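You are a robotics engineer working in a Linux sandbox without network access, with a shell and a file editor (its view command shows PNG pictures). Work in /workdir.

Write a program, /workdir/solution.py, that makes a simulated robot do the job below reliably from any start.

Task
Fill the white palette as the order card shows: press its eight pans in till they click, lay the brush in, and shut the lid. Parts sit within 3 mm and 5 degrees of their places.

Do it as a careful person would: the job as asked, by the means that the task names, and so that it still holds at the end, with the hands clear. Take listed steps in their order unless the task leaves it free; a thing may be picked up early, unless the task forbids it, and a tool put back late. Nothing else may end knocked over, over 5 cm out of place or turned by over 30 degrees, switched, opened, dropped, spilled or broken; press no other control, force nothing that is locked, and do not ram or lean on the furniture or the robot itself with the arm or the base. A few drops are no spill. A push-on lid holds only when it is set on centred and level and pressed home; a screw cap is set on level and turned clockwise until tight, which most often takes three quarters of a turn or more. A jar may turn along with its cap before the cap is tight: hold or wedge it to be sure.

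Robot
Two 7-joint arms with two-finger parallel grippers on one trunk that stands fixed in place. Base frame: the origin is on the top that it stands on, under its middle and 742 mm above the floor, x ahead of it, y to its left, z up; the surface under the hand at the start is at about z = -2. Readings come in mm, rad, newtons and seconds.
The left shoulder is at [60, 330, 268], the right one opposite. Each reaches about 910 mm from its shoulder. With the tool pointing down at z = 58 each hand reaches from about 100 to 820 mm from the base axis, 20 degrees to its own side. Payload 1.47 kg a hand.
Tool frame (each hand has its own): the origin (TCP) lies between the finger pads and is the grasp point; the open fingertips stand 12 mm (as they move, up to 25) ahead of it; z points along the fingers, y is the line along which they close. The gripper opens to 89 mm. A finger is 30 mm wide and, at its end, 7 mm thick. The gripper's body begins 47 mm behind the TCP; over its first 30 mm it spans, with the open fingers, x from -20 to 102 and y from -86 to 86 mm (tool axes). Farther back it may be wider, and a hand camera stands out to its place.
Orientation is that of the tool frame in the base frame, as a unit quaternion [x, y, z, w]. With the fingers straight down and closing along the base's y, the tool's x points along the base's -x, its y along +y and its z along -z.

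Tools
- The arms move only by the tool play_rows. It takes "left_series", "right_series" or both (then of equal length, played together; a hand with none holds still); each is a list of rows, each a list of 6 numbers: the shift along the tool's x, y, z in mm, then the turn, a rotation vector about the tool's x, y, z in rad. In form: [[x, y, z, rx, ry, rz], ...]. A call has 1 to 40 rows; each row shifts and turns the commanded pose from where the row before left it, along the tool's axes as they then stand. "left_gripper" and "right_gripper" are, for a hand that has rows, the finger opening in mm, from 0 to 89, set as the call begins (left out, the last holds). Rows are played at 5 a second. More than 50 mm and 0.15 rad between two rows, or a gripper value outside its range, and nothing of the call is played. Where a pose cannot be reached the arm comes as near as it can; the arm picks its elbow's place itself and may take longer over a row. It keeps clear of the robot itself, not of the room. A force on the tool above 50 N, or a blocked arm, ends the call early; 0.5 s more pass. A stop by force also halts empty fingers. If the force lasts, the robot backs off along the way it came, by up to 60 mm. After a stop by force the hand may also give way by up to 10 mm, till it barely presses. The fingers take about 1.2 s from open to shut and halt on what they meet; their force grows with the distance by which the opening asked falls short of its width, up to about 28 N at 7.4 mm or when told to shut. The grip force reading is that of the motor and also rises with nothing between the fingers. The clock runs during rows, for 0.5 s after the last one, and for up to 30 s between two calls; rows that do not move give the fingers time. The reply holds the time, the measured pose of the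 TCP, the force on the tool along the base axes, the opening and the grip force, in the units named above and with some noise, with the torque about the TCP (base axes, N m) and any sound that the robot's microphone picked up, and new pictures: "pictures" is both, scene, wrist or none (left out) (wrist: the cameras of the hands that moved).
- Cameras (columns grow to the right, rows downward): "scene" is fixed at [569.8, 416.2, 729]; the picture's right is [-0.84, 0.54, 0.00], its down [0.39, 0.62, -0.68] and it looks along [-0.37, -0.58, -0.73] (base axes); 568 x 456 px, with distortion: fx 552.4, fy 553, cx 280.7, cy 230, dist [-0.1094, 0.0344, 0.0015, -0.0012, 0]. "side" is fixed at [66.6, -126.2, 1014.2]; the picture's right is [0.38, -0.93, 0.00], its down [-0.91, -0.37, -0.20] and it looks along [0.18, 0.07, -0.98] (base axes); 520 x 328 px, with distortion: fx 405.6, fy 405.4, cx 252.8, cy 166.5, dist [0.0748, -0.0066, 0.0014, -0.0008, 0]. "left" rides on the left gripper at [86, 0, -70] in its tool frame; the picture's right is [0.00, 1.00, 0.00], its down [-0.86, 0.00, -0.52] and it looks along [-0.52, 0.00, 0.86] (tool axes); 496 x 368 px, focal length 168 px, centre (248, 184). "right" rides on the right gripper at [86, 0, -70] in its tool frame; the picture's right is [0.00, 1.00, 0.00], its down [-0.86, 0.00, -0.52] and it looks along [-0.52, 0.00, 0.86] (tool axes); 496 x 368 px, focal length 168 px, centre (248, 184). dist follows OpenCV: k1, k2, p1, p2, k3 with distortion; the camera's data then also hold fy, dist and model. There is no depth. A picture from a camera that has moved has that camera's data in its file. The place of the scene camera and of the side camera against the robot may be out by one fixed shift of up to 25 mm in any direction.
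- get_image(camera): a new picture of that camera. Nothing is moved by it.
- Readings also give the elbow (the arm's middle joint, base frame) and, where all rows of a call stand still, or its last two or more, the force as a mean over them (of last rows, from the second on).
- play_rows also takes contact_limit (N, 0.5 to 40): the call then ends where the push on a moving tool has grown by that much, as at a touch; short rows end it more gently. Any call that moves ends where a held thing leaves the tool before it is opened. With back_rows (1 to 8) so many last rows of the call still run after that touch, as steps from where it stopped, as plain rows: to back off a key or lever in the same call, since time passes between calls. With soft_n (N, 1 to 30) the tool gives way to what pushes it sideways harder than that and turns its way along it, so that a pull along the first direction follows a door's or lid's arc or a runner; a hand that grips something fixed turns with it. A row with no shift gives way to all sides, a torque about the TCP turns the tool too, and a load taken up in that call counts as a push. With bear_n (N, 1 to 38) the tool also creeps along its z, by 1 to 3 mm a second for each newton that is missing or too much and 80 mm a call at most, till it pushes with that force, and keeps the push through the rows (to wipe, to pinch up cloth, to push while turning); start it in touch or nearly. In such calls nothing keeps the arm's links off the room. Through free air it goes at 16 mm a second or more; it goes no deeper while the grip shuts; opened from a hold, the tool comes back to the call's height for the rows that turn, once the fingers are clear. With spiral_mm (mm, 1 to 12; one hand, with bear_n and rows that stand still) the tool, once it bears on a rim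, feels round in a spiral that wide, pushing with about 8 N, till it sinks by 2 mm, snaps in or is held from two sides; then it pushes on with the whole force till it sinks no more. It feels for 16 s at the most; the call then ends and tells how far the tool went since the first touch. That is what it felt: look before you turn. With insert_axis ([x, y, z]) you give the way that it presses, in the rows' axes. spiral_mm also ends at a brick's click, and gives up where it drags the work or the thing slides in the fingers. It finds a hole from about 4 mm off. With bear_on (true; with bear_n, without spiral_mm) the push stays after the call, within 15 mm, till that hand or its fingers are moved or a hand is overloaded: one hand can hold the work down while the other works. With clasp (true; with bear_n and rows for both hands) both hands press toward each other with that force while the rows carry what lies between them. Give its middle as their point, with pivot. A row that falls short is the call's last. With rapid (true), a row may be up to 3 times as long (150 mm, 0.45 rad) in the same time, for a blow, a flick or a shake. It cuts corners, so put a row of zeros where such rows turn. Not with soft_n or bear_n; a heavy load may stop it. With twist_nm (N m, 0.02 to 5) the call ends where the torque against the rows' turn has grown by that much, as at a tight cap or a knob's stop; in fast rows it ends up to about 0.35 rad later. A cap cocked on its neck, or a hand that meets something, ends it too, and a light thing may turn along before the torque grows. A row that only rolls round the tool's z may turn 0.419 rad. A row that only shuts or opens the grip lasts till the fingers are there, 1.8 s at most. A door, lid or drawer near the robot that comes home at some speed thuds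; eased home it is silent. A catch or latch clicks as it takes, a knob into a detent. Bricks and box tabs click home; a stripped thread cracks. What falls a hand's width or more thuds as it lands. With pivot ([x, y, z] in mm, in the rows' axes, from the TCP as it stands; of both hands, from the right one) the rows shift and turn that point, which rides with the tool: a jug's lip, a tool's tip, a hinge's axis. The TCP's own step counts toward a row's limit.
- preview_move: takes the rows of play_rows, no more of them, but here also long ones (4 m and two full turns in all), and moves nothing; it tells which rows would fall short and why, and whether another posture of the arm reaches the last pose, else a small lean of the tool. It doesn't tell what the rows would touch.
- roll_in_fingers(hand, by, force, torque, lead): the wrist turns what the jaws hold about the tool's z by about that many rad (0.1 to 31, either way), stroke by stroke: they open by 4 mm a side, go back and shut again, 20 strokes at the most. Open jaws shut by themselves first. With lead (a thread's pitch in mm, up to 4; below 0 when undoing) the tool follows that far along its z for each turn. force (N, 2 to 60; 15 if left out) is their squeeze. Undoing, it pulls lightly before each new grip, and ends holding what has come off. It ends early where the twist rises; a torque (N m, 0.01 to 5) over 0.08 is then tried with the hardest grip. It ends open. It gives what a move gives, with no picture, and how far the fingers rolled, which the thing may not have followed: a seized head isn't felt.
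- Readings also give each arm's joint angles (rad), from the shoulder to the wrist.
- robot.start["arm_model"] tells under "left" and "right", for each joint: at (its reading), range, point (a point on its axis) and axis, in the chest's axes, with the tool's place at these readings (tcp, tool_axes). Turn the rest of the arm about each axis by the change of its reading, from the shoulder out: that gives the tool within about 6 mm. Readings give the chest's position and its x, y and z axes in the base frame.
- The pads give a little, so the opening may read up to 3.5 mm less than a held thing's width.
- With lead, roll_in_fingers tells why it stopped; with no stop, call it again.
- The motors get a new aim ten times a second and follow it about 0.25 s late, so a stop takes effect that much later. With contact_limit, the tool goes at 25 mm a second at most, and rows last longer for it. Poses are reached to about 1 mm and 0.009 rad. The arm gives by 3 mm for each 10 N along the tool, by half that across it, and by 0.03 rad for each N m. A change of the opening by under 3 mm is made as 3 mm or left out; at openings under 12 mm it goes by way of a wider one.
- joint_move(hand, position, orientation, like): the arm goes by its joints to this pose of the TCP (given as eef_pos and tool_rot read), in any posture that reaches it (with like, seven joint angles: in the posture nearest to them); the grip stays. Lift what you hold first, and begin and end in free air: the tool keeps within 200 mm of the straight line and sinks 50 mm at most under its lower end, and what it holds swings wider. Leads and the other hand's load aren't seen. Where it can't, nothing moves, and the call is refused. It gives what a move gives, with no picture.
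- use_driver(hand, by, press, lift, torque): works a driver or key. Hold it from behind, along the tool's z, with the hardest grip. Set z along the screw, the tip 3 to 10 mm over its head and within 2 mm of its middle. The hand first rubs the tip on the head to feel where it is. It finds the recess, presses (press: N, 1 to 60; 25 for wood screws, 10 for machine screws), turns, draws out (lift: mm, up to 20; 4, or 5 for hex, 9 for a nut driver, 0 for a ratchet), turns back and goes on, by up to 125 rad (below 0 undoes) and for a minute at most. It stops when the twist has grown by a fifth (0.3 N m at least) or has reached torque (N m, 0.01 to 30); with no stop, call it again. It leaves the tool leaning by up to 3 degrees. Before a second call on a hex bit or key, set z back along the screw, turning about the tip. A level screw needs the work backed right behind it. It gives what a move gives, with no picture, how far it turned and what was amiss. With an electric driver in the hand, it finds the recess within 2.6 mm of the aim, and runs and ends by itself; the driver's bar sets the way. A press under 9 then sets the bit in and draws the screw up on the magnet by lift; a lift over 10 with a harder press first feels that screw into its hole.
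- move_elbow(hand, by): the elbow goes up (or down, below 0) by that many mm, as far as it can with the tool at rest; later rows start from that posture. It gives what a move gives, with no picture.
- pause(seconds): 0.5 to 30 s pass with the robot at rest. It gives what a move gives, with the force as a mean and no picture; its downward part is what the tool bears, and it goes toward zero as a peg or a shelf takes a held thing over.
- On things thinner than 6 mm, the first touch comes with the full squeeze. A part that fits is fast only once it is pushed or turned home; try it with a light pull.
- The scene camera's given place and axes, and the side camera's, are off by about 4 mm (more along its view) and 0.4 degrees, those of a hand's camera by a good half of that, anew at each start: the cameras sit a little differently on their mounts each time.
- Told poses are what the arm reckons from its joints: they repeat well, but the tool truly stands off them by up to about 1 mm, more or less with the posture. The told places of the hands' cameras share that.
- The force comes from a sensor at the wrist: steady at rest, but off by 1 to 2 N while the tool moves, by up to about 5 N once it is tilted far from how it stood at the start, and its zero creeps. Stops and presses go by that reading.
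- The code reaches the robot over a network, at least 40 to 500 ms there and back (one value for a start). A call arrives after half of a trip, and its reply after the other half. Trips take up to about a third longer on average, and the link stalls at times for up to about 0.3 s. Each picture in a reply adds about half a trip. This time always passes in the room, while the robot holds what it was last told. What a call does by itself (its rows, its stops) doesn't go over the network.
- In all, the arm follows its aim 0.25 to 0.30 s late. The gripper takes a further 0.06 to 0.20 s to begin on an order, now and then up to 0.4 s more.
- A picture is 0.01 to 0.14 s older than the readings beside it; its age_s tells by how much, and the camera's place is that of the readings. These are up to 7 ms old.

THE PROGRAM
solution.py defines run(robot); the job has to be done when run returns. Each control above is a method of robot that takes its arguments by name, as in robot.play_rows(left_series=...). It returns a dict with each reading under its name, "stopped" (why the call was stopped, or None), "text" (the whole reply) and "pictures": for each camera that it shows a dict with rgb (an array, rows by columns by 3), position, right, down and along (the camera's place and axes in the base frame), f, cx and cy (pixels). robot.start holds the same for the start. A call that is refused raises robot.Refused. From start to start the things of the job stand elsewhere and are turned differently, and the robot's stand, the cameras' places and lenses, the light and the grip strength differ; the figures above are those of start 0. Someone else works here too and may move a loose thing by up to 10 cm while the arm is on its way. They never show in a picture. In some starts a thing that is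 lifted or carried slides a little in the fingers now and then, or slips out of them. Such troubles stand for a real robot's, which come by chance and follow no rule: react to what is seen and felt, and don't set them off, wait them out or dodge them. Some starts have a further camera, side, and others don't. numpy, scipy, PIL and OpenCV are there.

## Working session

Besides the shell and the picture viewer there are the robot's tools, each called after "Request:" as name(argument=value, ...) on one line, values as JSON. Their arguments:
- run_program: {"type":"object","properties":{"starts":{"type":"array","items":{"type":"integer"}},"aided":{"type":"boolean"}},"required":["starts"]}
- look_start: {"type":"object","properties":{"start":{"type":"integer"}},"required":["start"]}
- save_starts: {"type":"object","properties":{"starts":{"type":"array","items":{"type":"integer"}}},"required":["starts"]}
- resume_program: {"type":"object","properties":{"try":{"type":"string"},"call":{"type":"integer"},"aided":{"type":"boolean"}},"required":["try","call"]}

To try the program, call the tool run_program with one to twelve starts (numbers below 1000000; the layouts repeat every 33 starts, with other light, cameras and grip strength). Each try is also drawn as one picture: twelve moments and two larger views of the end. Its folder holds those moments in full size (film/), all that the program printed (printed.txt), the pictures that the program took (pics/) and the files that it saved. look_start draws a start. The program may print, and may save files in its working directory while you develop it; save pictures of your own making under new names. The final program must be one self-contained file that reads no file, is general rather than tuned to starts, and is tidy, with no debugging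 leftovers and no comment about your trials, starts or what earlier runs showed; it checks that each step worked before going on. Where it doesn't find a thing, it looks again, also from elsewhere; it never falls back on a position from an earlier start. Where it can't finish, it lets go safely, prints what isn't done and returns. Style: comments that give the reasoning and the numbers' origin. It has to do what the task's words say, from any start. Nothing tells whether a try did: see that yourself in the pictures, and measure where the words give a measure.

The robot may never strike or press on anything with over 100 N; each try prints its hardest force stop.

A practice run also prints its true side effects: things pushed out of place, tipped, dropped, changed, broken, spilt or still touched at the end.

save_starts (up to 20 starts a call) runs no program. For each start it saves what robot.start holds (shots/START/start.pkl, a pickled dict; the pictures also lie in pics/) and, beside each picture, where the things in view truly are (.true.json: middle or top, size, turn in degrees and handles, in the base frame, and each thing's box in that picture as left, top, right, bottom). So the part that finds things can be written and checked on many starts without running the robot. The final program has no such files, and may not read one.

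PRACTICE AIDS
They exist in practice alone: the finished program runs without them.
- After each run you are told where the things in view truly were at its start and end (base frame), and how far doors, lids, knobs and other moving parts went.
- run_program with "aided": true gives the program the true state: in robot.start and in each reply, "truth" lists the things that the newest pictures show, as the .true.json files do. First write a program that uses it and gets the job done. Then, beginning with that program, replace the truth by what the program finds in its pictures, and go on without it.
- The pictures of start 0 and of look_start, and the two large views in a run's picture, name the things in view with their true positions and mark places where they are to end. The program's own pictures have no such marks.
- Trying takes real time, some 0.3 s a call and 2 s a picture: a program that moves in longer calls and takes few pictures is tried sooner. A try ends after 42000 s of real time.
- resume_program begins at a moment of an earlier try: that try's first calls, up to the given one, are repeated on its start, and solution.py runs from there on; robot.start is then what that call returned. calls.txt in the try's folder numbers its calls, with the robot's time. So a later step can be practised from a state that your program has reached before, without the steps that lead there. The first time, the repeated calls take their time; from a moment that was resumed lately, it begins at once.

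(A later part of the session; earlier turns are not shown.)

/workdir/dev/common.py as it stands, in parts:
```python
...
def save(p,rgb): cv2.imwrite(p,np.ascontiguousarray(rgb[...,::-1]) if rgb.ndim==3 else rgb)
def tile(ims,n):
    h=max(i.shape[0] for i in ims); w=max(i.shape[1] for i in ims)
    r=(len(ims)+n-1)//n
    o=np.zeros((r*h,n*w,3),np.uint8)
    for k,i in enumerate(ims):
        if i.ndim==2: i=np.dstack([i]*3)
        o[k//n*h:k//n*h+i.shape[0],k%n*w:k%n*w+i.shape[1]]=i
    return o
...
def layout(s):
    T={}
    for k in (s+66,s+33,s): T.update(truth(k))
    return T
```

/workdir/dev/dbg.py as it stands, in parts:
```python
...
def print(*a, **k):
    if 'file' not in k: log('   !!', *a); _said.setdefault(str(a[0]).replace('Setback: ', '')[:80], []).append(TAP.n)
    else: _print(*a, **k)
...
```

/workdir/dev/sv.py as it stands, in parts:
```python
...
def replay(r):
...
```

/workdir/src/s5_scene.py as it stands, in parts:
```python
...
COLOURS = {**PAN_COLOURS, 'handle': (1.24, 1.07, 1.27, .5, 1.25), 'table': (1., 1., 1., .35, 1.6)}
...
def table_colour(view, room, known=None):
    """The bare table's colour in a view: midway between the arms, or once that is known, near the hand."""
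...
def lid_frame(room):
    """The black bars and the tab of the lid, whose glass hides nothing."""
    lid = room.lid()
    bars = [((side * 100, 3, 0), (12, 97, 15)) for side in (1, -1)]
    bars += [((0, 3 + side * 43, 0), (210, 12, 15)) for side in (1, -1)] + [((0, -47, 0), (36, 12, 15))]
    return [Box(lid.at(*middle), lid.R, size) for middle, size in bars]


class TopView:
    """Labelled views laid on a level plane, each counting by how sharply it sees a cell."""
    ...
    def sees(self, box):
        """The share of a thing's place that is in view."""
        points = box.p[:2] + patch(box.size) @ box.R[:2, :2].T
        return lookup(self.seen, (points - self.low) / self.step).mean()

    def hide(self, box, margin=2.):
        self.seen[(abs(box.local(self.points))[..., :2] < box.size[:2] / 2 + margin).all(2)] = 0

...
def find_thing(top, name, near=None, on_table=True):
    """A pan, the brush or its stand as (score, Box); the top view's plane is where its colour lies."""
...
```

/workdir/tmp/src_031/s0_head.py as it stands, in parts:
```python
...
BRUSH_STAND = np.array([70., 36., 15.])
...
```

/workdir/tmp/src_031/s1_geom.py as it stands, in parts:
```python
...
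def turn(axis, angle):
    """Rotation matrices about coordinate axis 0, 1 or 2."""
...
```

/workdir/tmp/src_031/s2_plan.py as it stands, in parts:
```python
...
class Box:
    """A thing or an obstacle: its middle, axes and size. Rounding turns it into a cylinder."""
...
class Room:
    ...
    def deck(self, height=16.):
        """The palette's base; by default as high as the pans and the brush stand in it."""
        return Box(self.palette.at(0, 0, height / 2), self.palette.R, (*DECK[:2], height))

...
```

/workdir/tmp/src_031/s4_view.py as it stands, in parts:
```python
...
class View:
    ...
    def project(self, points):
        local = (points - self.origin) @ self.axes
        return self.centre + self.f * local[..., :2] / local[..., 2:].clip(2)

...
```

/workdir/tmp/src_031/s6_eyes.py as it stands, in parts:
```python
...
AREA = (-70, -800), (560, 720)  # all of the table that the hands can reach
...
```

```bash
cd /workdir && cat src/s3_arms.py; cat dev/mk.sh dev/sv.py dev/sv2.py dev/ed.py dev/lg.sh dev/ev.sh; ls; ls tries 2>/dev/null | tail -30
```

```text
# =============================================================================================
# Moving the arms
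# =============================================================================================
def rows_through(start, poses):
    """The rows of play_rows that lead from one pose through the others."""
    rows = []
    for (p0, R0), (p1, R1) in zip([start] + poses, poses):
        rows.append(np.r_[(p1 - p0) @ R0, Rotation.from_matrix(R0.T @ R1).as_rotvec()].tolist())
    return rows


class Arms:
    """The robot's controls in terms of poses in the base frame."""

    def __init__(self, robot, room):
        self.robot, self.room = robot, room
        self.heard = ''
        self.note(robot.start)
        # Rows count from the commanded pose, which differs from the measured one under load.
        self.aim = {hand: self.pose(hand) for hand in HANDS}

    def note(self, reply):
        self.reading = reply
        self.heard += ' '.join(line for line in reply.get('text', '').splitlines() if line.startswith('heard'))
        self.room.posture = {hand: np.array(reply[f'{hand}_joint angles']) for hand in HANDS}
        return reply

    def pose(self, hand):
        return (np.array(self.reading[f'{hand}_eef_pos']),
                Rotation.from_quat(self.reading[f'{hand}_tool_rot']).as_matrix())

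    def opening(self, hand):
        return self.reading[f'{hand}_gripper_width']

    def force(self, hand):
        return np.array(self.reading[f'{hand}_ft_force'])

    def play(self, hand, poses, opening=None, **options):
        """One row to each pose. A stop that wasn't asked for is a setback."""
        if opening is not None:
            options[f'{hand}_gripper'] = float(opening)
        for first in range(0, len(poses), 40):
            part = poses[first:first + 40]
            rows = rows_through(self.aim[hand], part)
            reply = self.note(self.robot.play_rows(**{f'{hand}_series': rows}, **options))
            if 'out of reach' in reply['text']:
                self.aim[hand] = self.pose(hand)
                if reply['stopped'] or np.linalg.norm(self.aim[hand][0] - part[-1][0]) > 2:
                    raise Setback(f'the {hand} arm falls short')
            elif not reply['stopped']:
                self.aim[hand] = part[-1]
            elif 'as much as was asked' in reply['stopped']:
                start, (end, R) = self.aim[hand][0], part[-1]
                way = (end - start) / np.linalg.norm(end - start)
                self.aim[hand] = start + way * ((self.pose(hand)[0] - start) @ way), R
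                break
            else:
                self.aim[hand] = self.pose(hand)
                raise Setback(reply['stopped'])
        return reply

    def move(self, hand, p, R=None, step=25., rest=0, **options):
        """Straight to a pose, then some rows at rest."""
        p0, R0 = self.aim[hand]
        spin = np.zeros(3) if R is None else Rotation.from_matrix(R0.T @ R).as_rotvec()
        count = int(max(np.linalg.norm(p - p0) / step, np.linalg.norm(spin) / .13)) + 1
        shares = np.r_[np.arange(1, count + 1) / count, np.ones(rest)]
        poses = [(p0 + (p - p0) * s, R0 @ Rotation.from_rotvec(spin * s).as_matrix()) for s in shares]
        return self.play(hand, poses, **options)

    def shift(self, hand, by, **options):
        return self.move(hand, self.aim[hand][0] + by, **options)

    def touch(self, hand, by, limit=3., step=1.5):
        """Feel along a line; True at a touch. The limit lies above the 2 N that motion alone reads."""
        return bool(self.shift(hand, by, step=step, contact_limit=limit)['stopped'])

    def press(self, hand, sound, step):
        """From a touch, push down harder step by step till the sound is heard, and let go.

        Returns how low the TCP came.
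        """
        start, idle, lowest = self.aim[hand][0], self.force(hand) * [1, 1, 0], self.pose(hand)[0][2]
        with contextlib.suppress(Setback):  # the jolt as a catch gives way may stop the call
            for _ in range(30):
                force = self.force(hand) - idle
                if sound in self.heard or force[2] > 42:  # catches take about 35 N at most, and calls stop at 50 N
                    break
                # A millimetre adds 3.3 N at most. Under load the tool also strays sideways and would
                # drag the palette, so it gives way to that force.
                self.shift(hand, np.r_[.15 * force[:2], -min(step, (47 - force[2]) / 3.3)], rest=2)
                lowest = min(lowest, self.pose(hand)[0][2])
        self.move(hand, start + 2 * UP, step=6)
        return lowest

    def set_opening(self, hand, opening):
        self.play(hand, [self.aim[hand]], opening)
        return self.opening(hand)

    def swing(self, hand, q, halvings=3):
        """To a posture by the joints; False if the robot refuses even in short legs."""
        p, R = link_frames(hand, q)[-1]
        try:
            reply = self.note(self.robot.joint_move(hand=hand, position=p.tolist(), like=q.tolist(),
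                                                    orientation=Rotation.from_matrix(R).as_quat().tolist()))
        except self.robot.Refused:
            stops = (self.room.posture[hand] + q) / 2, q
            return halvings > 0 and all(self.swing(hand, stop, halvings - 1) for stop in stops)
        self.aim[hand] = self.pose(hand) if reply['stopped'] else (p, R)
        if reply['stopped']:
            raise Setback(reply['stopped'])
        return True

    def travel(self, hand, goal, load=None):
        """Round the obstacles to a posture; load is the Box that the hand holds, in its frame."""
        room, tool, refused = self.room, hand_spheres(self.opening(hand)), np.zeros((0, 7))
        if load is not None:
            spheres = load.spheres()
            tool = np.r_[tool, np.c_[placed(spheres, load.p, load.R), spheres[:, 3]]]
        while len(refused) < 4:
            way = find_way(room, hand, goal, tool, 18, refused) or find_way(room, hand, goal, tool, 5, refused)
            if way is None:
                break
            stuck = next((q for q in way if not self.swing(hand, q)), None)
            if stuck is None:
                return
            refused = np.r_[refused, [(room.posture[hand] + stuck) / 2]]
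        raise Setback(f'the {hand} arm finds no free way')

    def park(self, hand, q=None):
        q = parks(self.room, hand)[0] if q is None else q
        if abs(self.room.posture[hand] - q).max() > .3:
            self.travel(hand, q)

    def approach(self, reach, load=None):
        """To the point above a pose. Empty fingers travel at the narrower of their two openings."""
        hand = reach.hand
        self.park(OTHER[hand], reach.other)
        change = 0 if load is not None else reach.opening - self.opening(hand)
        if change < -1.5:
            self.set_opening(hand, reach.opening)
        self.travel(hand, reach.posture, load)
        if change > 1.5:
            self.set_opening(hand, reach.opening)

    def back_off(self, hand):
        """Out from among the things after a setback: back along the fingers or straight up."""
        p, R = self.aim[hand] = self.pose(hand)
        tool = hand_spheres(self.opening(hand))

        def space(by):
            centres = placed(tool, p + by, R)
            gaps = np.minimum(box_distance(centres, self.room.obstacles()), centres[:, 2] - self.room.table)
            return (gaps - tool[:, 3]).min()

        if space(0) < 20:
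            self.shift(hand, max((-40 * R[:, 2], 40 * UP, 0 * UP), key=lambda by: space(by) + space(by / 2)), step=12)
#!/bin/bash
cd /workdir; if [ "$1" = final ]; then cat src/s[0-9]*.py > solution.py; else cat src/s[0-9]*.py dev/tap.py dev/dbg.py $1 > solution.py; fi; python -m py_compile solution.py && wc -l solution.py
exec(open('/workdir/dev/vc.py').read())
class FakeEyes(Eyes):
    def __init__(s): Eyes.__init__(s,None,None,Room())
def replay(r):
    S=[p for p in handshots(r) if p['tag'].endswith('tour')][:8];e=FakeEyes();room=e.room;V=[]
    for h in HANDS:
        P=[p for p in S if p['cam']==h];vs=[mkview(p) for p in P]
        errors,shares=map(np.array,zip(*map(camera_error,vs)));e.offset[h]=np.median(errors[shares>=.8*shares.max()],0)
        e.table_colour[h]=table_colour(min(vs,key=lambda v:np.hypot(*v.p[:2])),room)
        for p in P: v=mkview(p,e.offset[h]);label(v,table_colour(v,room,e.table_colour[h]));V.append(v)
    assert e.refind_palette(V,*AREA);room.lid_angle=find_lid_angle(V,room)
    s,face=find_card([v for v in V if v.R[0,2]>.3],room.table);room.fixed=[card_block(face)]+find_cartons(V,room.table,(250,-900),(720,900))
    return e,V,S,face
if __name__=='__main__':
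    e,V,S,face=replay(sys.argv[1]);room=e.room;name=sys.argv[2]
    top=TopView(V,room.table+9,*AREA,1.5,[room.deck(12),*lid_frame(room),*room.fixed])
    t=S[-1]['truth'][name+' eyeshadow pan'];b=Box(t['centre'],turn(2,np.radians(t['yaw'])),PAN)
    for near in (None,b): s,x=find_thing(top,name,near);print(s,x.p,top.sees(x))
    im=np.dstack([top.mean([v.rgb[...,k] for v in V]) for k in range(3)]).astype(np.uint8);sh=(top.share(**{name:1})*255).astype(np.uint8)
    save('/workdir/tmp/a.png',np.concatenate([im,np.dstack([sh]*3)],1).transpose(1,0,2)[::-1,::-1].copy())
exec(open('/workdir/dev/sv.py').read().split('if __name__')[0])
R=[d.split('/')[-1] for d in sorted(glob.glob('/workdir/runs/0*')) if d.split('/')[-1]>='013' and os.path.exists(d+'/shots.pkl')]
R=list({r.split('_')[1]:r for r in R if sum(p['tag'].endswith('tour') for p in handshots(r))>5}.values())
for r in R[int(sys.argv[1])::2]:
    e,V,S,face=replay(r);e.notice(V,*AREA,1.5);T={**layout(int(r.split('start')[1])%33),**S[-1]['truth']};o=[]
    for n,tr in e.trust.items():
        t=T.get({'brush':'double brush','stand':'brush stand'}.get(n,n+' eyeshadow pan'))
        err=np.linalg.norm((e.room.things[n].p-t['centre'])[:2]) if t and tr else -1
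        if tr<2 or err>5: o.append('%s:%d:%.0f%s'%(n,tr,err,t and np.round(t['centre'][:2]).tolist()))
    print(r,*o)
def ed(f,*pairs):
    p='/workdir/src/'+f if not f.startswith('/') else f;s=open(p).read()
    for a,b in zip(pairs[::2],pairs[1::2]):
        if isinstance(a,tuple):
            assert s.count(a[0])==1,(f,a[0],s.count(a[0]));i=s.index(a[0]);j=s.index(a[1],i+1) if a[1] else len(s);s=s[:i]+b+s[j:]
        else:
            assert s.count(a)==1,(f,a,s.count(a));s=s.replace(a,b)
    open(p,'w').write(s)
#!/bin/bash
# lg.sh run from to
awk -v a=$2 -v b=$3 '/^[0-9]/{n=$1} n>=a&&n<=b' /workdir/runs/$1/log.txt | sed -E 's/ F \[-?[01]\.[0-9], -?[01]\.[0-9], -?[01]\.[0-9]\]//; s/[a-z_]*\/(fetch|approach)\///g; s/set_pan\///' | uniq | cut -c1-${4:-150}
#!/bin/bash
# ev.sh run from to : events only
awk -v a=$2 -v b=$3 '/^[0-9]/{n=$1} n>=a&&n<=b&&/# (dropped|forward|plan |aside|pressed)|!!|REFUSED/{print n $0}' /workdir/runs/$1/log.txt | sed -E 's/ +/ /g; s/ [0-9.]+s$//; s/\.( |\])/\1/g; s/3 views score //; s/# //; s/dropped /D /; s/ lid [0-9]+//; s/Setback: //; s/\[ /[/g; s/ open[0-9]+//' | cut -c1-${4:-110}
__pycache__
dev
pics
runs
shots
solution.py
src
start0
tmp
```

```bash
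cd /workdir && cat dev/vc.py dev/tap.py dev/dbg.py dev/show.py; python dev/sv.py 032_start194 black; dev/lg.sh 032_start194 0 60 200; grep -n "black\|!!" runs/032_start194/log.txt | cut -c1-200 | head -40
```

```text
import sys; sys.path.insert(0,"/workdir/dev")
from common import *
import build,time,os; build.load(globals(),os.environ.get('PARTS','0123456')); exec(open('/workdir/dev/troom.py').read())
np.set_printoptions(precision=2,suppress=True,linewidth=200)
def mkview(p,err=np.zeros(3)):
    h=p['cam'];st=p['state']
    return View(p,(np.array(st[h+'_eef_pos']),Rotation.from_quat(st[h+'_tool_rot']).as_matrix()),st[h+'_gripper_width'],{k:np.array(st[k+'_joint angles']) for k in HANDS},np.array(err,float))
def startshots(s):
    d=start(s);T=truth(s)
    return [dict(d['pictures'][h],cam=h,state=d,truth=T,n=0) for h in HANDS]
SURV=sorted(x.split('/')[-1] for x in glob.glob('/workdir/runs/009_*')+glob.glob('/workdir/runs/010_*'))
def handshots(r): return [p for p in shots(r) if p['cam'] in HANDS]
def views(r):
    S=handshots(r);err={}
    for h in HANDS:
        E=[camera_error(mkview(p)) for p in S if p['cam']==h and p['state'][h+'_gripper_width']>40][:6];E=[e for e,s in E if s>.6]
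        if E: err[h]=np.median(E,0)
    return S,[mkview(p,err[p['cam']]) for p in S]


# ---- development tap
import pickle, time as _time, sys as _sys
np.set_printoptions(precision=2, suppress=True, linewidth=200)
LOG = open('log.txt', 'w')
def log(*a):
    print(*a, file=LOG, flush=True)
class Tap:
    def __init__(s, robot):
        s.robot = robot; s.start = robot.start; s.Refused = robot.Refused
        s.T = {}; s.shots = []; s.n = 0; s.last = robot.start; s.tag = ''; s.tags = []; s.take(robot.start)
    def take(s, r):
        if 'left_eef_pos' in r: s.last = r
        for x in r.get('truth') or []: s.T[x['name']] = x
        for c, p in (r.get('pictures') or {}).items():
            p = dict(p); p.update(cam=c, n=s.n, tag=s.tag, truth=dict(s.T), seen=[x['name'] for x in r.get('truth') or []],
                                  state={k: v for k, v in s.last.items() if k.startswith(('left_', 'right_', 'time'))})
            s.shots.append(p)
    def __getattr__(s, name):
        def f(**k):
            fr = _sys._getframe(1); st = []
            while fr and fr.f_code.co_name != 'run': st.append(fr.f_code.co_name); fr = fr.f_back
            s.tag = '/'.join(x for x in st[::-1] if x not in ('play', 'move', 'shift', 'do', '<lambda>', 'picture', '<listcomp>', 'work', 'attempt', 'shoot', 'view'))
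            h = k.get('hand') or k.get('camera') or ('left' if 'left_series' in k else 'right')
            try: r = getattr(s.robot, name)(**k)
            except s.Refused as e:
                log('   REFUSED', s.tag, name, h, str(e)[:300], np.round(k.get('position', 0)), np.round(k.get('like', 0), 2)); raise
            s.n += 1; s.take(r); s.tags.append(s.tag)
            extra = [l[:200] if 'as much as was asked' not in l else 'TOUCH' for l in r['text'].split('\n') if not l.startswith(('time', 'left joints', 'right joints', 'left_', 'right_', 'chest', 'truth'))]
            if 'left_eef_pos' in r:
                log(s.n, '%.1f' % r['time'], s.tag[-44:], h[0], r[h + '_eef_pos'], 'F', r[h + '_ft_force'], 'w', r[h + '_gripper_width'], *extra,
                    *([np.round(r[h + '_joint angles'], 2)] if 'travel' in s.tag else []))
            else: log(s.n, s.tag[-44:], name, h[0], *(extra if 'would fall short' in r['text'] else []))
            return r
        return f
    def dump(s): pickle.dump(s.shots, open('shots.pkl', 'wb'))


# ---- development logging (wraps the real functions; changes no behaviour)
import traceback
TAP = None
def _true(name):
    return TAP.T.get({'brush': 'double brush', 'stand': 'brush stand'}.get(name, name + ' eyeshadow pan'))
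def _err(name, b):
    t = _true(name)
    if not t: return '%s' % b.p.round(0)
    return '%s err %s %.0fdeg tilt %s' % (b.p.round(0), (-b.local(np.array(t['centre']))).round(1), np.degrees(wrap(b.yaw - np.radians(t['yaw']), np.pi)), t.get('tilt'))
def _wrap(owner, name, after):
    f = getattr(owner, name) if owner else globals()[name]
    def g(*a, **k):
        t = _time.process_time(); r = f(*a, **k)
        try: after(r, _time.process_time() - t, *a, **k)
        except Exception as e: log('   # log error', name, repr(e))
        return r
    g.__code__ = g.__code__.replace(co_name='do')
    setattr(owner, name, g) if owner else globals().__setitem__(name, g)
def _opt(o): return 'none' if o.reach is None else 'c%.2f %s q%d t%.2f s%d %s open%d' % (o.cost, o.reach.hand[0], o.grip.quarter, o.grip.tilt, o.grip.shift, 'final' if o.grip.final else 'ASIDE', o.reach.opening)
_wrap(None, 'plan_fetch', lambda r, t, room, n, w: log('   # plan', n, _opt(r[0]), 'lid %.0f' % np.degrees(r[1]), '%.1fs' % t))
_wrap(None, 'plan_aside', lambda r, t, *a: log('   # aside', _opt(r), r.reach and r.reach.p.round(), '%.1fs' % t))
_wrap(None, 'plan_lid', lambda r, t, room, a: log('   # lidplan %.0f' % np.degrees(a), r and (r[0].hand, round(float(r[0].cost),2), r[1], r[0].R[:, 2].round(2)), '%.1fs' % t))
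_wrap(None, 'find_lid_angle', lambda r, t, *a: log('   # lid seen %.0f' % np.degrees(r), TAP.T.get('refill palette lid', {}).get('now')))
def _held(r, t, v, b, *a): log('   # held', JOB.held.name, 'shift %.2f' % b.local(r.p)[0], _err(JOB.held.name, r)); TAP.shots[-1]['held'] = (JOB.held.name, b.p, b.R, r.p)
_wrap(None, 'find_held_pan', _held); _wrap(None, 'find_held_brush', _held)
def _pal(r, t, views, room, p, hidden=(), *a):
    l = TAP.T.get('refill palette lid')
    log('   # palette', *(r and (r.p.round(2), float(round(np.degrees(r.yaw), 2)), 'moved', p.local(r.p).round(2), 'err', l and (HINGE - r.local(np.array(l['pivot']))).round(1)) or [None]))
    TAP.shots[-1]['pal'] = (p.p, p.R, set(room.filled), room.lid_angle, [(b.p, b.R, b.size) for b in hidden])
_wrap(None, 'fit_palette', _pal)
_last = {}
def _not(r, t, s, *a):
    o = []
    for n, b in s.room.things.items():
        old = _last.get(n); tr = _true(n)
        if old is None or np.linalg.norm((old[0].p - b.p)[:2]) > 5 or old[1] != s.trust[n]:
            o.append('%s:%d:%s' % (n, s.trust[n], '%.0f' % np.linalg.norm((b.p - tr['centre'])[:2]) if tr else b.p[:2].round()))
        _last[n] = b, s.trust[n]
    if o: log('   # notice', *o)
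_wrap(Eyes, 'notice', _not)
_wrap(Job, 'press_pan', lambda r, t, s, *a: log('   # pressed to %.1f' % r, s.arms.heard))
_wrap(Eyes, 'brush_on_deck', lambda r, t, s, v: log('   # on deck', r and (_err('brush', r), s.room.palette.local(r.p).round(1))))
def _dr(r, t, V, room, n, lo, hi, hid):
    log('   # dropped', n, len(V), 'views score %.2f' % r[0], r[1].size, _err(n, r[1]), 'pal', room.palette.local(r[1].p).round(), '%.1fs' % t)
    TAP.shots[-1]['drop'] = (n, len(V), lo, hi, [(b.p, b.R, b.size) for b in hid], set(room.filled), room.palette.p, room.palette.R, room.lid_angle, dict(JOB.eyes.offset), dict(JOB.eyes.table_colour))
_wrap(None, 'find_dropped_pan', _dr)
_wrap(None, 'faces_forward', lambda r, t, *a: log('   # forward', r))
_wrap(Job, 'feel_into_well', lambda r, t, s, h, tg: log('   # feel', s.held.name, r, 'tries', sum('feel_into' in x and 'touch' in x for x in TAP.tags[-1 - TAP.tags[::-1].index(next(x for x in TAP.tags[::-1] if 'feel_into' not in x)):]), 'at tool xyz', ((s.arms.pose(h)[0] - tg) @ pointing_down(heading(s.arms.pose(h)[1][:, 0]))).round(2), 'target', tg.round(2)))
_init = Job.__init__
def _i(s, r):
    global JOB
    _init(s, r); JOB = s
Job.__init__ = _i
_print = print
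_said = {}
def print(*a, **k):
    if 'file' not in k: log('   !!', *a); _said.setdefault(str(a[0]).replace('Setback: ', '')[:80], []).append(TAP.n)
    else: _print(*a, **k)
_run = run
def run(robot):
    global TAP
    TAP = Tap(robot)
    try: _run(TAP)
    except Exception: _print(traceback.format_exc()[-900:])
    finally: TAP.dump()
    _print(*['%s %s;' % (k, v[:4] + ['..%d' % len(v)] * (len(v) > 4)) for k, v in _said.items()])
    _print('time', TAP.last['time'], 'cpu %.0f' % _time.process_time())
import sys; sys.path.insert(0,"/workdir/dev")
from common import *
ims=[]
for a in sys.argv[1:]:
    if '_' in a: S={p['n']:p for p in shots(a) if p['cam'] in('left','right')};continue
    im=S[int(a)]['rgb'].copy();cv2.putText(im,a,(3,14),0,.5,(255,0,0),1);ims.append(im)
save('/workdir/tmp/a.png',tile(ims,min(len(ims),3 if len(ims)!=4 else 2)))
0.36386353 [ 266.51 -517.46   -2.19] 1.0
0.3471689 [136.21  86.32  -2.19] 1.0
1 1.1 survey/survey r [436.8, -392.8, 320.5] w 88.7
2 5.0 rvey/survey/tour/park/travel/<genexpr>/swing r [63.0, -819.7, 238.6] w 88.7 [-2.84  0.21  1.25  1.94  0.05  1.14 -0.04]
3 7.0 survey/survey/tour/travel/<genexpr>/swing l [330.2, 110.1, 229.9] w 88.7 [ 0.83 -0.64  0.17  2.75 -0.74  0.86 -1.52]
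4 survey/survey/tour get_image l
5 9.1 survey/survey/tour/travel/<genexpr>/swing l [249.5, 120.0, 250.2] w 88.7 [ 0.83 -0.68  0.01  2.56  0.    1.25 -0.73]
6 survey/survey/tour get_image l
7 11.5 survey/survey/tour/travel/<genexpr>/swing l [310.0, 340.6, 250.1] w 88.7 [-0.04 -0.81 -0.    2.64  0.    1.32 -1.61]
8 survey/survey/tour get_image l
9 15.2 survey/survey/tour/travel/<genexpr>/swing l [199.9, 520.5, 249.6] w 88.7 [-0.93 -0.87 -0.    2.67 -0.01  1.35  0.64]
10 survey/survey/tour get_image l
11 17.9 rvey/survey/tour/park/travel/<genexpr>/swing l [153.3, 671.8, 219.3] w 88.7 [-1.84 -0.3   0.6   2.3  -0.03  1.24  0.35]
12 20.1 rvey/survey/tour/park/travel/<genexpr>/swing l [63.1, 819.8, 238.9] w 88.7 [-2.85  0.21  1.26  1.94  0.05  1.14 -0.04]
13 23.3 survey/survey/tour/travel/<genexpr>/swing r [217.5, -518.6, 261.6] w 88.7 [-0.86 -0.84 -0.01  2.62 -0.01  1.36 -0.33]
14 26.2 survey/survey/tour/travel/<genexpr>/swing r [329.3, -109.9, 229.9] w 88.7 [ 0.84 -0.63  0.17  2.75 -0.74  0.87 -1.51]
15 survey/survey/tour get_image r
16 28.3 survey/survey/tour/travel/<genexpr>/swing r [249.9, -119.9, 250.1] w 88.7 [ 0.83 -0.68  0.    2.57  0.    1.25 -0.74]
17 survey/survey/tour get_image r
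18 30.5 survey/survey/tour/travel/<genexpr>/swing r [309.9, -340.6, 249.9] w 88.7 [-0.04 -0.82 -0.    2.64  0.    1.31 -1.62]
19 survey/survey/tour get_image r
20 34.3 survey/survey/tour/travel/<genexpr>/swing r [200.0, -519.5, 249.9] w 88.7 [-0.93 -0.88 -0.    2.67  0.    1.35  0.64]
21 survey/survey/tour get_image r
   # palette [ 269.93 -103.7    -7.19] -177.78 moved [-0.42  0.21 -2.19] err [-0.8 -1.3 -0.7]
   # lid seen 127 125.8
   # notice brush:1:1 stand:1:849 white:2:1 pink:2:1 gold:2:2 orange:2:2 teal:2:1 brown:2:2 purple:2:2 black:2:619 blue:2:1 green:2:2
   # plan white c1.01 r q2 t0.00 s4 final open48 lid 100 0.6s
   # plan pink c0.32 r q2 t0.00 s4 final open48 lid 127 0.3s
   # plan gold c0.00 r q0 t0.00 s4 final open48 lid 127 0.3s
   # plan orange c1.86 l q3 t-0.25 s0 ASIDE open34 lid 127 0.7s
   # plan teal c0.00 r q0 t0.00 s-4 final open48 lid 127 0.3s
   # plan brown c2.09 r q2 t-0.25 s0 final open48 lid 100 1.1s
   # plan purple c0.00 r q0 t0.00 s-4 final open48 lid 127 0.2s
   # plan black c3.66 r q2 t-0.25 s10 ASIDE open48 lid 127 2.0s
   # plan gold c0.00 r q0 t0.00 s4 final open48 lid 127 0.2s
22 49.9 fill/approach/set_opening r [200.2, -519.6, 250.1] w 48.4
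23 52.3 approach/travel/<genexpr>/swing r [434.1, -274.1, 199.6] w 48.4 [ 0.14 -0.27  0.01  2.41  0.    1.01 -0.3 ]
24 55.2 approach/travel/<genexpr>/swing r [224.1, 133.6, 60.6] w 48.4 [ 1.18  0.32  0.05  2.15 -0.02  0.66 -1.23]
25 57.4 approach/travel/<genexpr>/swing r [273.5, 212.7, 61.0] w 48.4 [ 1.16  0.58  0.04  1.74 -0.03  0.82 -1.23]
26 fill/lies_as_planned get_image r
27 58.8 fill/pick/descend r [276.1, 212.0, 60.8] w 48.4
28 61.3 fill/pick/descend/touch r [275.4, 212.1, 26.6] w 48.4
29 63.7 fill/pick/descend/touch r [275.5, 211.9, 18.3] w 48.4 TOUCH
30 64.7 fill/pick r [275.5, 211.6, 22.5] w 48.4
31 66.7 fill/pick/set_opening r [275.7, 211.8, 22.8] w 34.4
32 68.3 fill/pick r [275.4, 212.1, 60.1] w 34.4
33 70.8 et_pan/travel/<genexpr>/swing r [309.0, -80.2, 66.4] w 34.0 [ 0.8  -0.07 -0.01  2.66  0.    0.55 -2.39]
34 fill/hover get_image r
   # palette [ 270.04 -104.52   -5.84] -177.87 moved [-0.08  0.83  1.35] err [-0.8 -0.5  0.7]
   # held gold shift 3.05 [302. -80.  44.] err [-0.9 -0.6  0.7] -0deg tilt 0
35 72.2 fill/insert/descend r [312.1, -85.0, 70.4] w 34.0
36 74.7 fill/insert/descend/touch r [311.9, -84.6, 36.0] w 34.0
37 76.5 fill/insert/descend/touch r [312.4, -84.4, 31.6] w 34.0 TOUCH
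38 fill/insert get_image r
   # palette [ 270.14 -104.45   -5.68] -177.9 moved [-0.1  -0.06  0.16] err [-0.9 -0.5  0.8]
   # held gold shift -1.15 [306. -85.   7.] err [-2.4 -0.3 -0.7] 0deg tilt 0
39 78.3 fill/insert/feel_into_well r [311.2, -80.7, 33.8] w 34.0
40 80.5 fill/insert/feel_into_well/touch r [312.1, -80.1, 29.6] w 34.0 TOUCH
   # feel gold True tries 1 at tool xyz [-0.85  0.32  2.  ] target [311.26 -80.45  31.6 ]
41 81.9 fill/insert/release/set_opening r [311.4, -80.9, 29.7] w 41.2
42 82.8 fill/press_pan r [311.0, -81.3, 40.4] w 41.2
43 84.5 fill/press_pan/set_opening r [311.2, -81.2, 40.6] w 0.0
44 85.5 fill/press_pan r [308.9, -80.8, 40.6] w 0.0
45 87.6 fill/press_pan/touch r [309.3, -80.4, 34.2] w 0.0 TOUCH
46 89.1 fill/press_pan/press r [309.7, -80.1, 34.0] F [-1.8, -1.6, 9.0] w 0.0
47 90.4 fill/press_pan/press r [309.7, -80.0, 33.9] F [-4.0, -4.0, 16.8] w 0.0
48 91.8 fill/press_pan/press r [309.8, -80.1, 33.8] F [-5.3, -5.2, 23.7] w 0.0
49 93.1 fill/press_pan/press r [309.5, -80.3, 32.6] F [-6.7, -6.2, 30.7] w 0.0 heard: snap
50 94.5 fill/press_pan/press r [309.0, -80.9, 36.0] w 0.0
   # pressed to 13.7 heard: snap
51 96.0 fill/set_pan r [312.5, -84.5, 70.1] w 0.0
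   # plan pink c0.41 r q2 t0.00 s4 final open48 lid 127 0.2s
   # plan orange c1.86 l q3 t-0.25 s0 ASIDE open34 lid 127 0.5s
   # plan pink c0.41 r q2 t0.00 s4 final open48 lid 127 0.2s
52 103.3 approach/travel/<genexpr>/swing r [115.2, -111.0, 60.9] w 0.0 [ 1.29 -0.55  0.06  3.09  0.05  0.6   2.51]
53 105.1 fill/approach/set_opening r [115.2, -111.2, 60.6] w 48.1
54 fill/lies_as_planned get_image r
55 106.5 fill/pick/descend r [116.6, -110.5, 62.5] w 48.1
56 109.0 fill/pick/descend/touch r [116.5, -110.3, 28.5] w 48.1
57 111.6 fill/pick/descend/touch r [116.2, -110.5, 17.5] w 48.1 TOUCH
58 112.5 fill/pick r [116.2, -110.8, 21.9] w 48.1
59 114.6 fill/pick/set_opening r [116.3, -110.7, 21.9] w 34.0
60 117.0 fill/pick r [117.0, -109.7, 62.1] w 34.0
24:   # notice brush:1:1 stand:1:849 white:2:1 pink:2:1 gold:2:2 orange:2:2 teal:2:1 brown:2:2 purple:2:2 black:2:619 blue:2:1 green:2:2
32:   # plan black c3.66 r q2 t-0.25 s10 ASIDE open48 lid 127 2.0s
199:   !! Setback: the orange pan has slid in the fingers
204:   !! Setback: stopped in row 5 (left hand): the held thing left the tool; the commanded pose is now the measured one
392:   # plan black c3.66 r q2 t-0.25 s10 ASIDE open48 lid 100 1.5s
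393:   # plan black c3.66 r q2 t-0.25 s10 ASIDE open48 lid 100 1.5s
398:   # notice brush:2:2 black:2:621
399:   # plan black c0.89 r q0 t0.00 s-4 final open48 lid 100 0.3s
402:   # notice black:2:620
403:   # plan black c0.98 r q0 t0.00 s-4 final open48 lid 100 0.3s
412:   !! Setback: the fingers missed the black one
416:   # notice black:2:615
417:   # plan black c3.02 r q0 t0.25 s0 final open48 lid 100 1.9s
426:   !! Setback: the fingers missed the black one
430:   # notice brush:2:0 black:2:605
431:   # plan black c4.29 r q2 t-0.25 s10 ASIDE open48 lid 100 3.4s
434:   # notice black:2:609
448:   # plan black c0.30 l q2 t0.00 s-4 final open48 lid 100 0.3s
457:   # notice black:2:401
458:   # plan black c0.00 l q2 t0.00 s4 final open48 lid 100 0.3s
461:   # notice black:1:420
464:   # notice black:2:430
465:   # plan black c0.00 l q0 t0.00 s4 final open48 lid 100 0.3s
474:   !! Setback: the fingers missed the black one
483:   # notice brush:1:2 black:2:426
484:   # plan black c1.30 l q2 t0.00 s-4 final open48 lid 100 0.7s
492:   # notice black:1:397
495:   # notice black:2:391
496:   # plan black c1.00 l q2 t0.00 s4 final open48 lid 100 0.4s
499:   # notice black:1:424
502:   # notice black:1:397
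505:   # notice black:2:394
506:   # plan black c1.00 l q2 t0.00 s4 final open48 lid 100 0.4s
515:   !! Setback: the fingers missed the black one
519:   # notice black:2:388
520:   # plan black c1.55 l q2 t-0.25 s0 final open48 lid 100 0.6s
523:   # notice black:1:429
531:   # notice black:2:424
532:   # plan black c1.50 r q2 t0.00 s-4 final open48 lid 100 0.5s
536:   # notice black:2:432
```

```bash
cd /workdir && cat dev/common.py; python dev/show.py 032_start194 4 6 8 15 17 19 21; dev/lg.sh 032_start194 300 345 200 | grep -n "get_image\|notice"
```

```text
import json,glob,pickle,numpy as np,cv2
def truth(s):
    T={}
    for f in glob.glob(f'/workdir/shots/{s}/pics/*.true.json'):
        for t in json.load(open(f))['things']: T[t['name']]=t
    return T
def start(s): return pickle.load(open(f'/workdir/shots/{s}/start.pkl','rb'))
def save(p,rgb): cv2.imwrite(p,np.ascontiguousarray(rgb[...,::-1]) if rgb.ndim==3 else rgb)
def tile(ims,n):
    h=max(i.shape[0] for i in ims); w=max(i.shape[1] for i in ims)
    r=(len(ims)+n-1)//n
    o=np.zeros((r*h,n*w,3),np.uint8)
    for k,i in enumerate(ims):
        if i.ndim==2: i=np.dstack([i]*3)
        o[k//n*h:k//n*h+i.shape[0],k%n*w:k%n*w+i.shape[1]]=i
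    return o
def proj(p,X):
    d=np.asarray(X,float)-p['position']; z=d@p['along']; x=d@p['right']/z; y=d@p['down']/z
    if 'dist' in p:
        k1,k2,p1,p2,k3=p['dist']; r=x*x+y*y; g=1+k1*r+k2*r*r
        x,y=x*g+2*p1*x*y+p2*(r+2*x*x),y*g+p1*(r+2*y*y)+2*p2*x*y
    return np.stack([p['f']*x+p['cx'],p.get('fy',p['f'])*y+p['cy']],-1)-.5
def rectify(p,o,u,v,ur,vr,k=4,grid=10):
    U,V=np.meshgrid(np.arange(ur[0],ur[1],1/k),np.arange(vr[1],vr[0],-1/k))
    px=proj(p,np.array(o)+U[...,None]*np.array(u)+V[...,None]*np.array(v)).astype(np.float32)
    im=cv2.remap(p['rgb'],px[...,0],px[...,1],cv2.INTER_CUBIC)
    if grid:
        ov=im.copy()
        for a in range(int(np.ceil(ur[0]/grid))*grid,int(ur[1]),grid):
            x=int((a-ur[0])*k); cv2.line(ov,(x,0),(x,im.shape[0]),(0,255,255),1); cv2.putText(im,str(a),(x+1,10),0,.33,(255,0,0),1);cv2.putText(ov,str(a),(x+1,10),0,.33,(255,0,0),1)
        for a in range(int(np.ceil(vr[0]/grid))*grid,int(vr[1]),grid):
            y=int((vr[1]-a)*k); cv2.line(ov,(0,y),(im.shape[1],y),(0,255,255),1); cv2.putText(im,str(a),(0,y-1),0,.33,(255,0,0),1);cv2.putText(ov,str(a),(0,y-1),0,.33,(255,0,0),1)
        im=cv2.addWeighted(im,.7,ov,.3,0)
    return im
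def fixcam(s,c='scene'):
    from scipy.optimize import least_squares
    p=start(s)['pictures'][c]
    T=[t for t in json.load(open(f'/workdir/shots/{s}/pics/000_{c}.true.json'))['things'] if 'eyesh' in t['name'] and 'box' in t]
    P=np.array([t['centre'] for t in T]);B=np.array([t['box'] for t in T]);B=(B[:,:2]+B[:,2:])/2-.5
    p['position']=p['position']-least_squares(lambda e:np.r_[(proj(p,P+e)-B).ravel(),e/30],[0,0,0],loss='soft_l1').x
    return p
def boxedges(b):
    import itertools
    C=np.array(list(itertools.product((-.5,.5),repeat=3)))
    return [(b.at(*C[i]*b.size),b.at(*C[j]*b.size)) for i in range(8) for j in range(i) if abs(C[i]-C[j]).sum()==1]
def shots(d): return pickle.load(open(glob.glob(f'/workdir/runs/{d}*/shots.pkl')[0] if '_' not in d else f'/workdir/runs/{d}/shots.pkl','rb'))
def layout(s):
    T={}
    for k in (s+66,s+33,s): T.update(truth(k))
    return T
10:307 fill/lies_as_planned get_image r
11:   # notice brush:2:2 black:2:621
14:309 fill/lies_as_planned get_image r
15:   # notice black:2:620
18:311 fill/lies_as_planned get_image r
28:320 fill/seek/peer/look_at get_image r
29:   # notice black:2:615
32:322 fill/lies_as_planned get_image r
42:331 fill/seek/peer/look_at get_image r
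43:   # notice brush:2:0 black:2:605
46:333 fill/lies_as_planned get_image r
47:   # notice black:2:609
```

View /workdir/tmp/a.png

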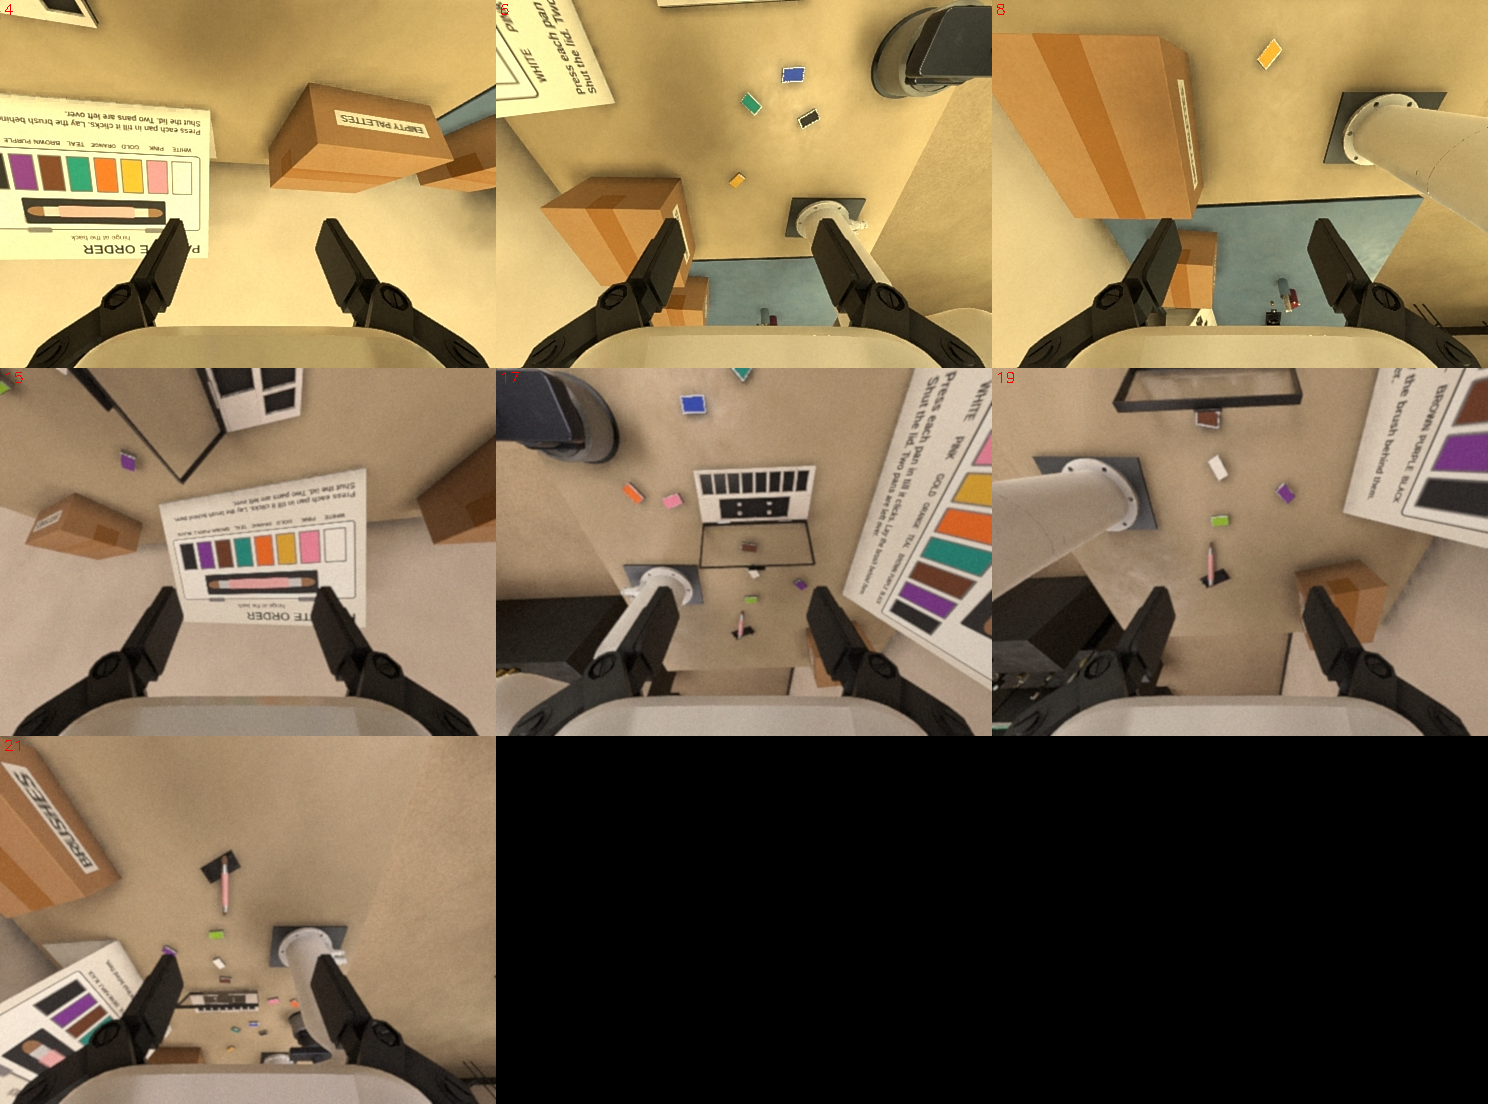

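```bash
cd /workdir && cat > dev/t1.py <<'E'
exec(open('/workdir/dev/sv.py').read().split('if __name__')[0])
e,V,S,face=replay(sys.argv[1]);room=e.room
T={**layout(int(sys.argv[1].split('start')[1])%33),**S[-1]['truth']}
pal=np.array([np.array(c[:3])*150 for c in COLOURS.values()]).clip(0,255).astype(np.uint8)
ims=[]
for n in ('black eyeshadow pan','brush stand'):
    c=np.array(T[n]['centre']);print(n,T[n])
    for v in V:
        px=v.project(c)
        if (c-v.origin)@v.axes[:,2]>0 and 20<px[0]<476 and 20<px[1]<348 and np.linalg.norm(c-v.origin)<480:
            x,y=px.astype(int);sl=np.s_[y-20:y+20,x-20:x+20]
            print(v.rgb[y,x],table_colour(v,room,e.table_colour['left' if v in V[:4] else 'right']))
            ims+=[cv2.resize(a,None,fx=6,fy=6,interpolation=0) for a in (v.rgb[sl].astype(np.uint8),pal[v.labels[sl]])]
save('/workdir/tmp/a.png',tile(ims,6))
top=TopView(V,room.table+9,*AREA,1.5,[room.deck(12),*lid_frame(room),*room.fixed])
s,b=find_thing(top,'brush');print(s,b.p,top.sees(b));top.hide(b)
t=T['brush stand'];B=Box(t['centre'],turn(2,np.radians(t['yaw'])),BRUSH_STAND)
for near in (None,B): s,x=find_thing(top,'stand',near);print(s,x.p,top.sees(x))
E
python dev/t1.py 032_start194
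```

```text
black eyeshadow pan {'name': 'black eyeshadow pan', 'centre': [139.0, 88.0, -1.0], 'size': [20.0, 34.0, 10.0], 'yaw': -58.0, 'tilt': 0, 'foot_top_z': [-6.0, 4.0]}
[72. 65. 44.] [195.85 162.36  94.32]
brush stand {'name': 'brush stand', 'centre': [250.0, -526.0, 1.0], 'size': [70.0, 36.0, 15.0], 'yaw': 28.0, 'tilt': 0, 'foot_top_z': [-6.0, 8.0]}
[51. 39. 37.] [155.93 131.38 102.56]
[53. 43. 36.] [171.66 143.67 110.68]
0.38932377 [ 244.59 -483.7    -1.19] 1.0
0.47234613 [ -7.92 282.36  -0.19] 0.9177623
0.37341493 [ 250.21 -525.28   -0.19] 0.7644587
```

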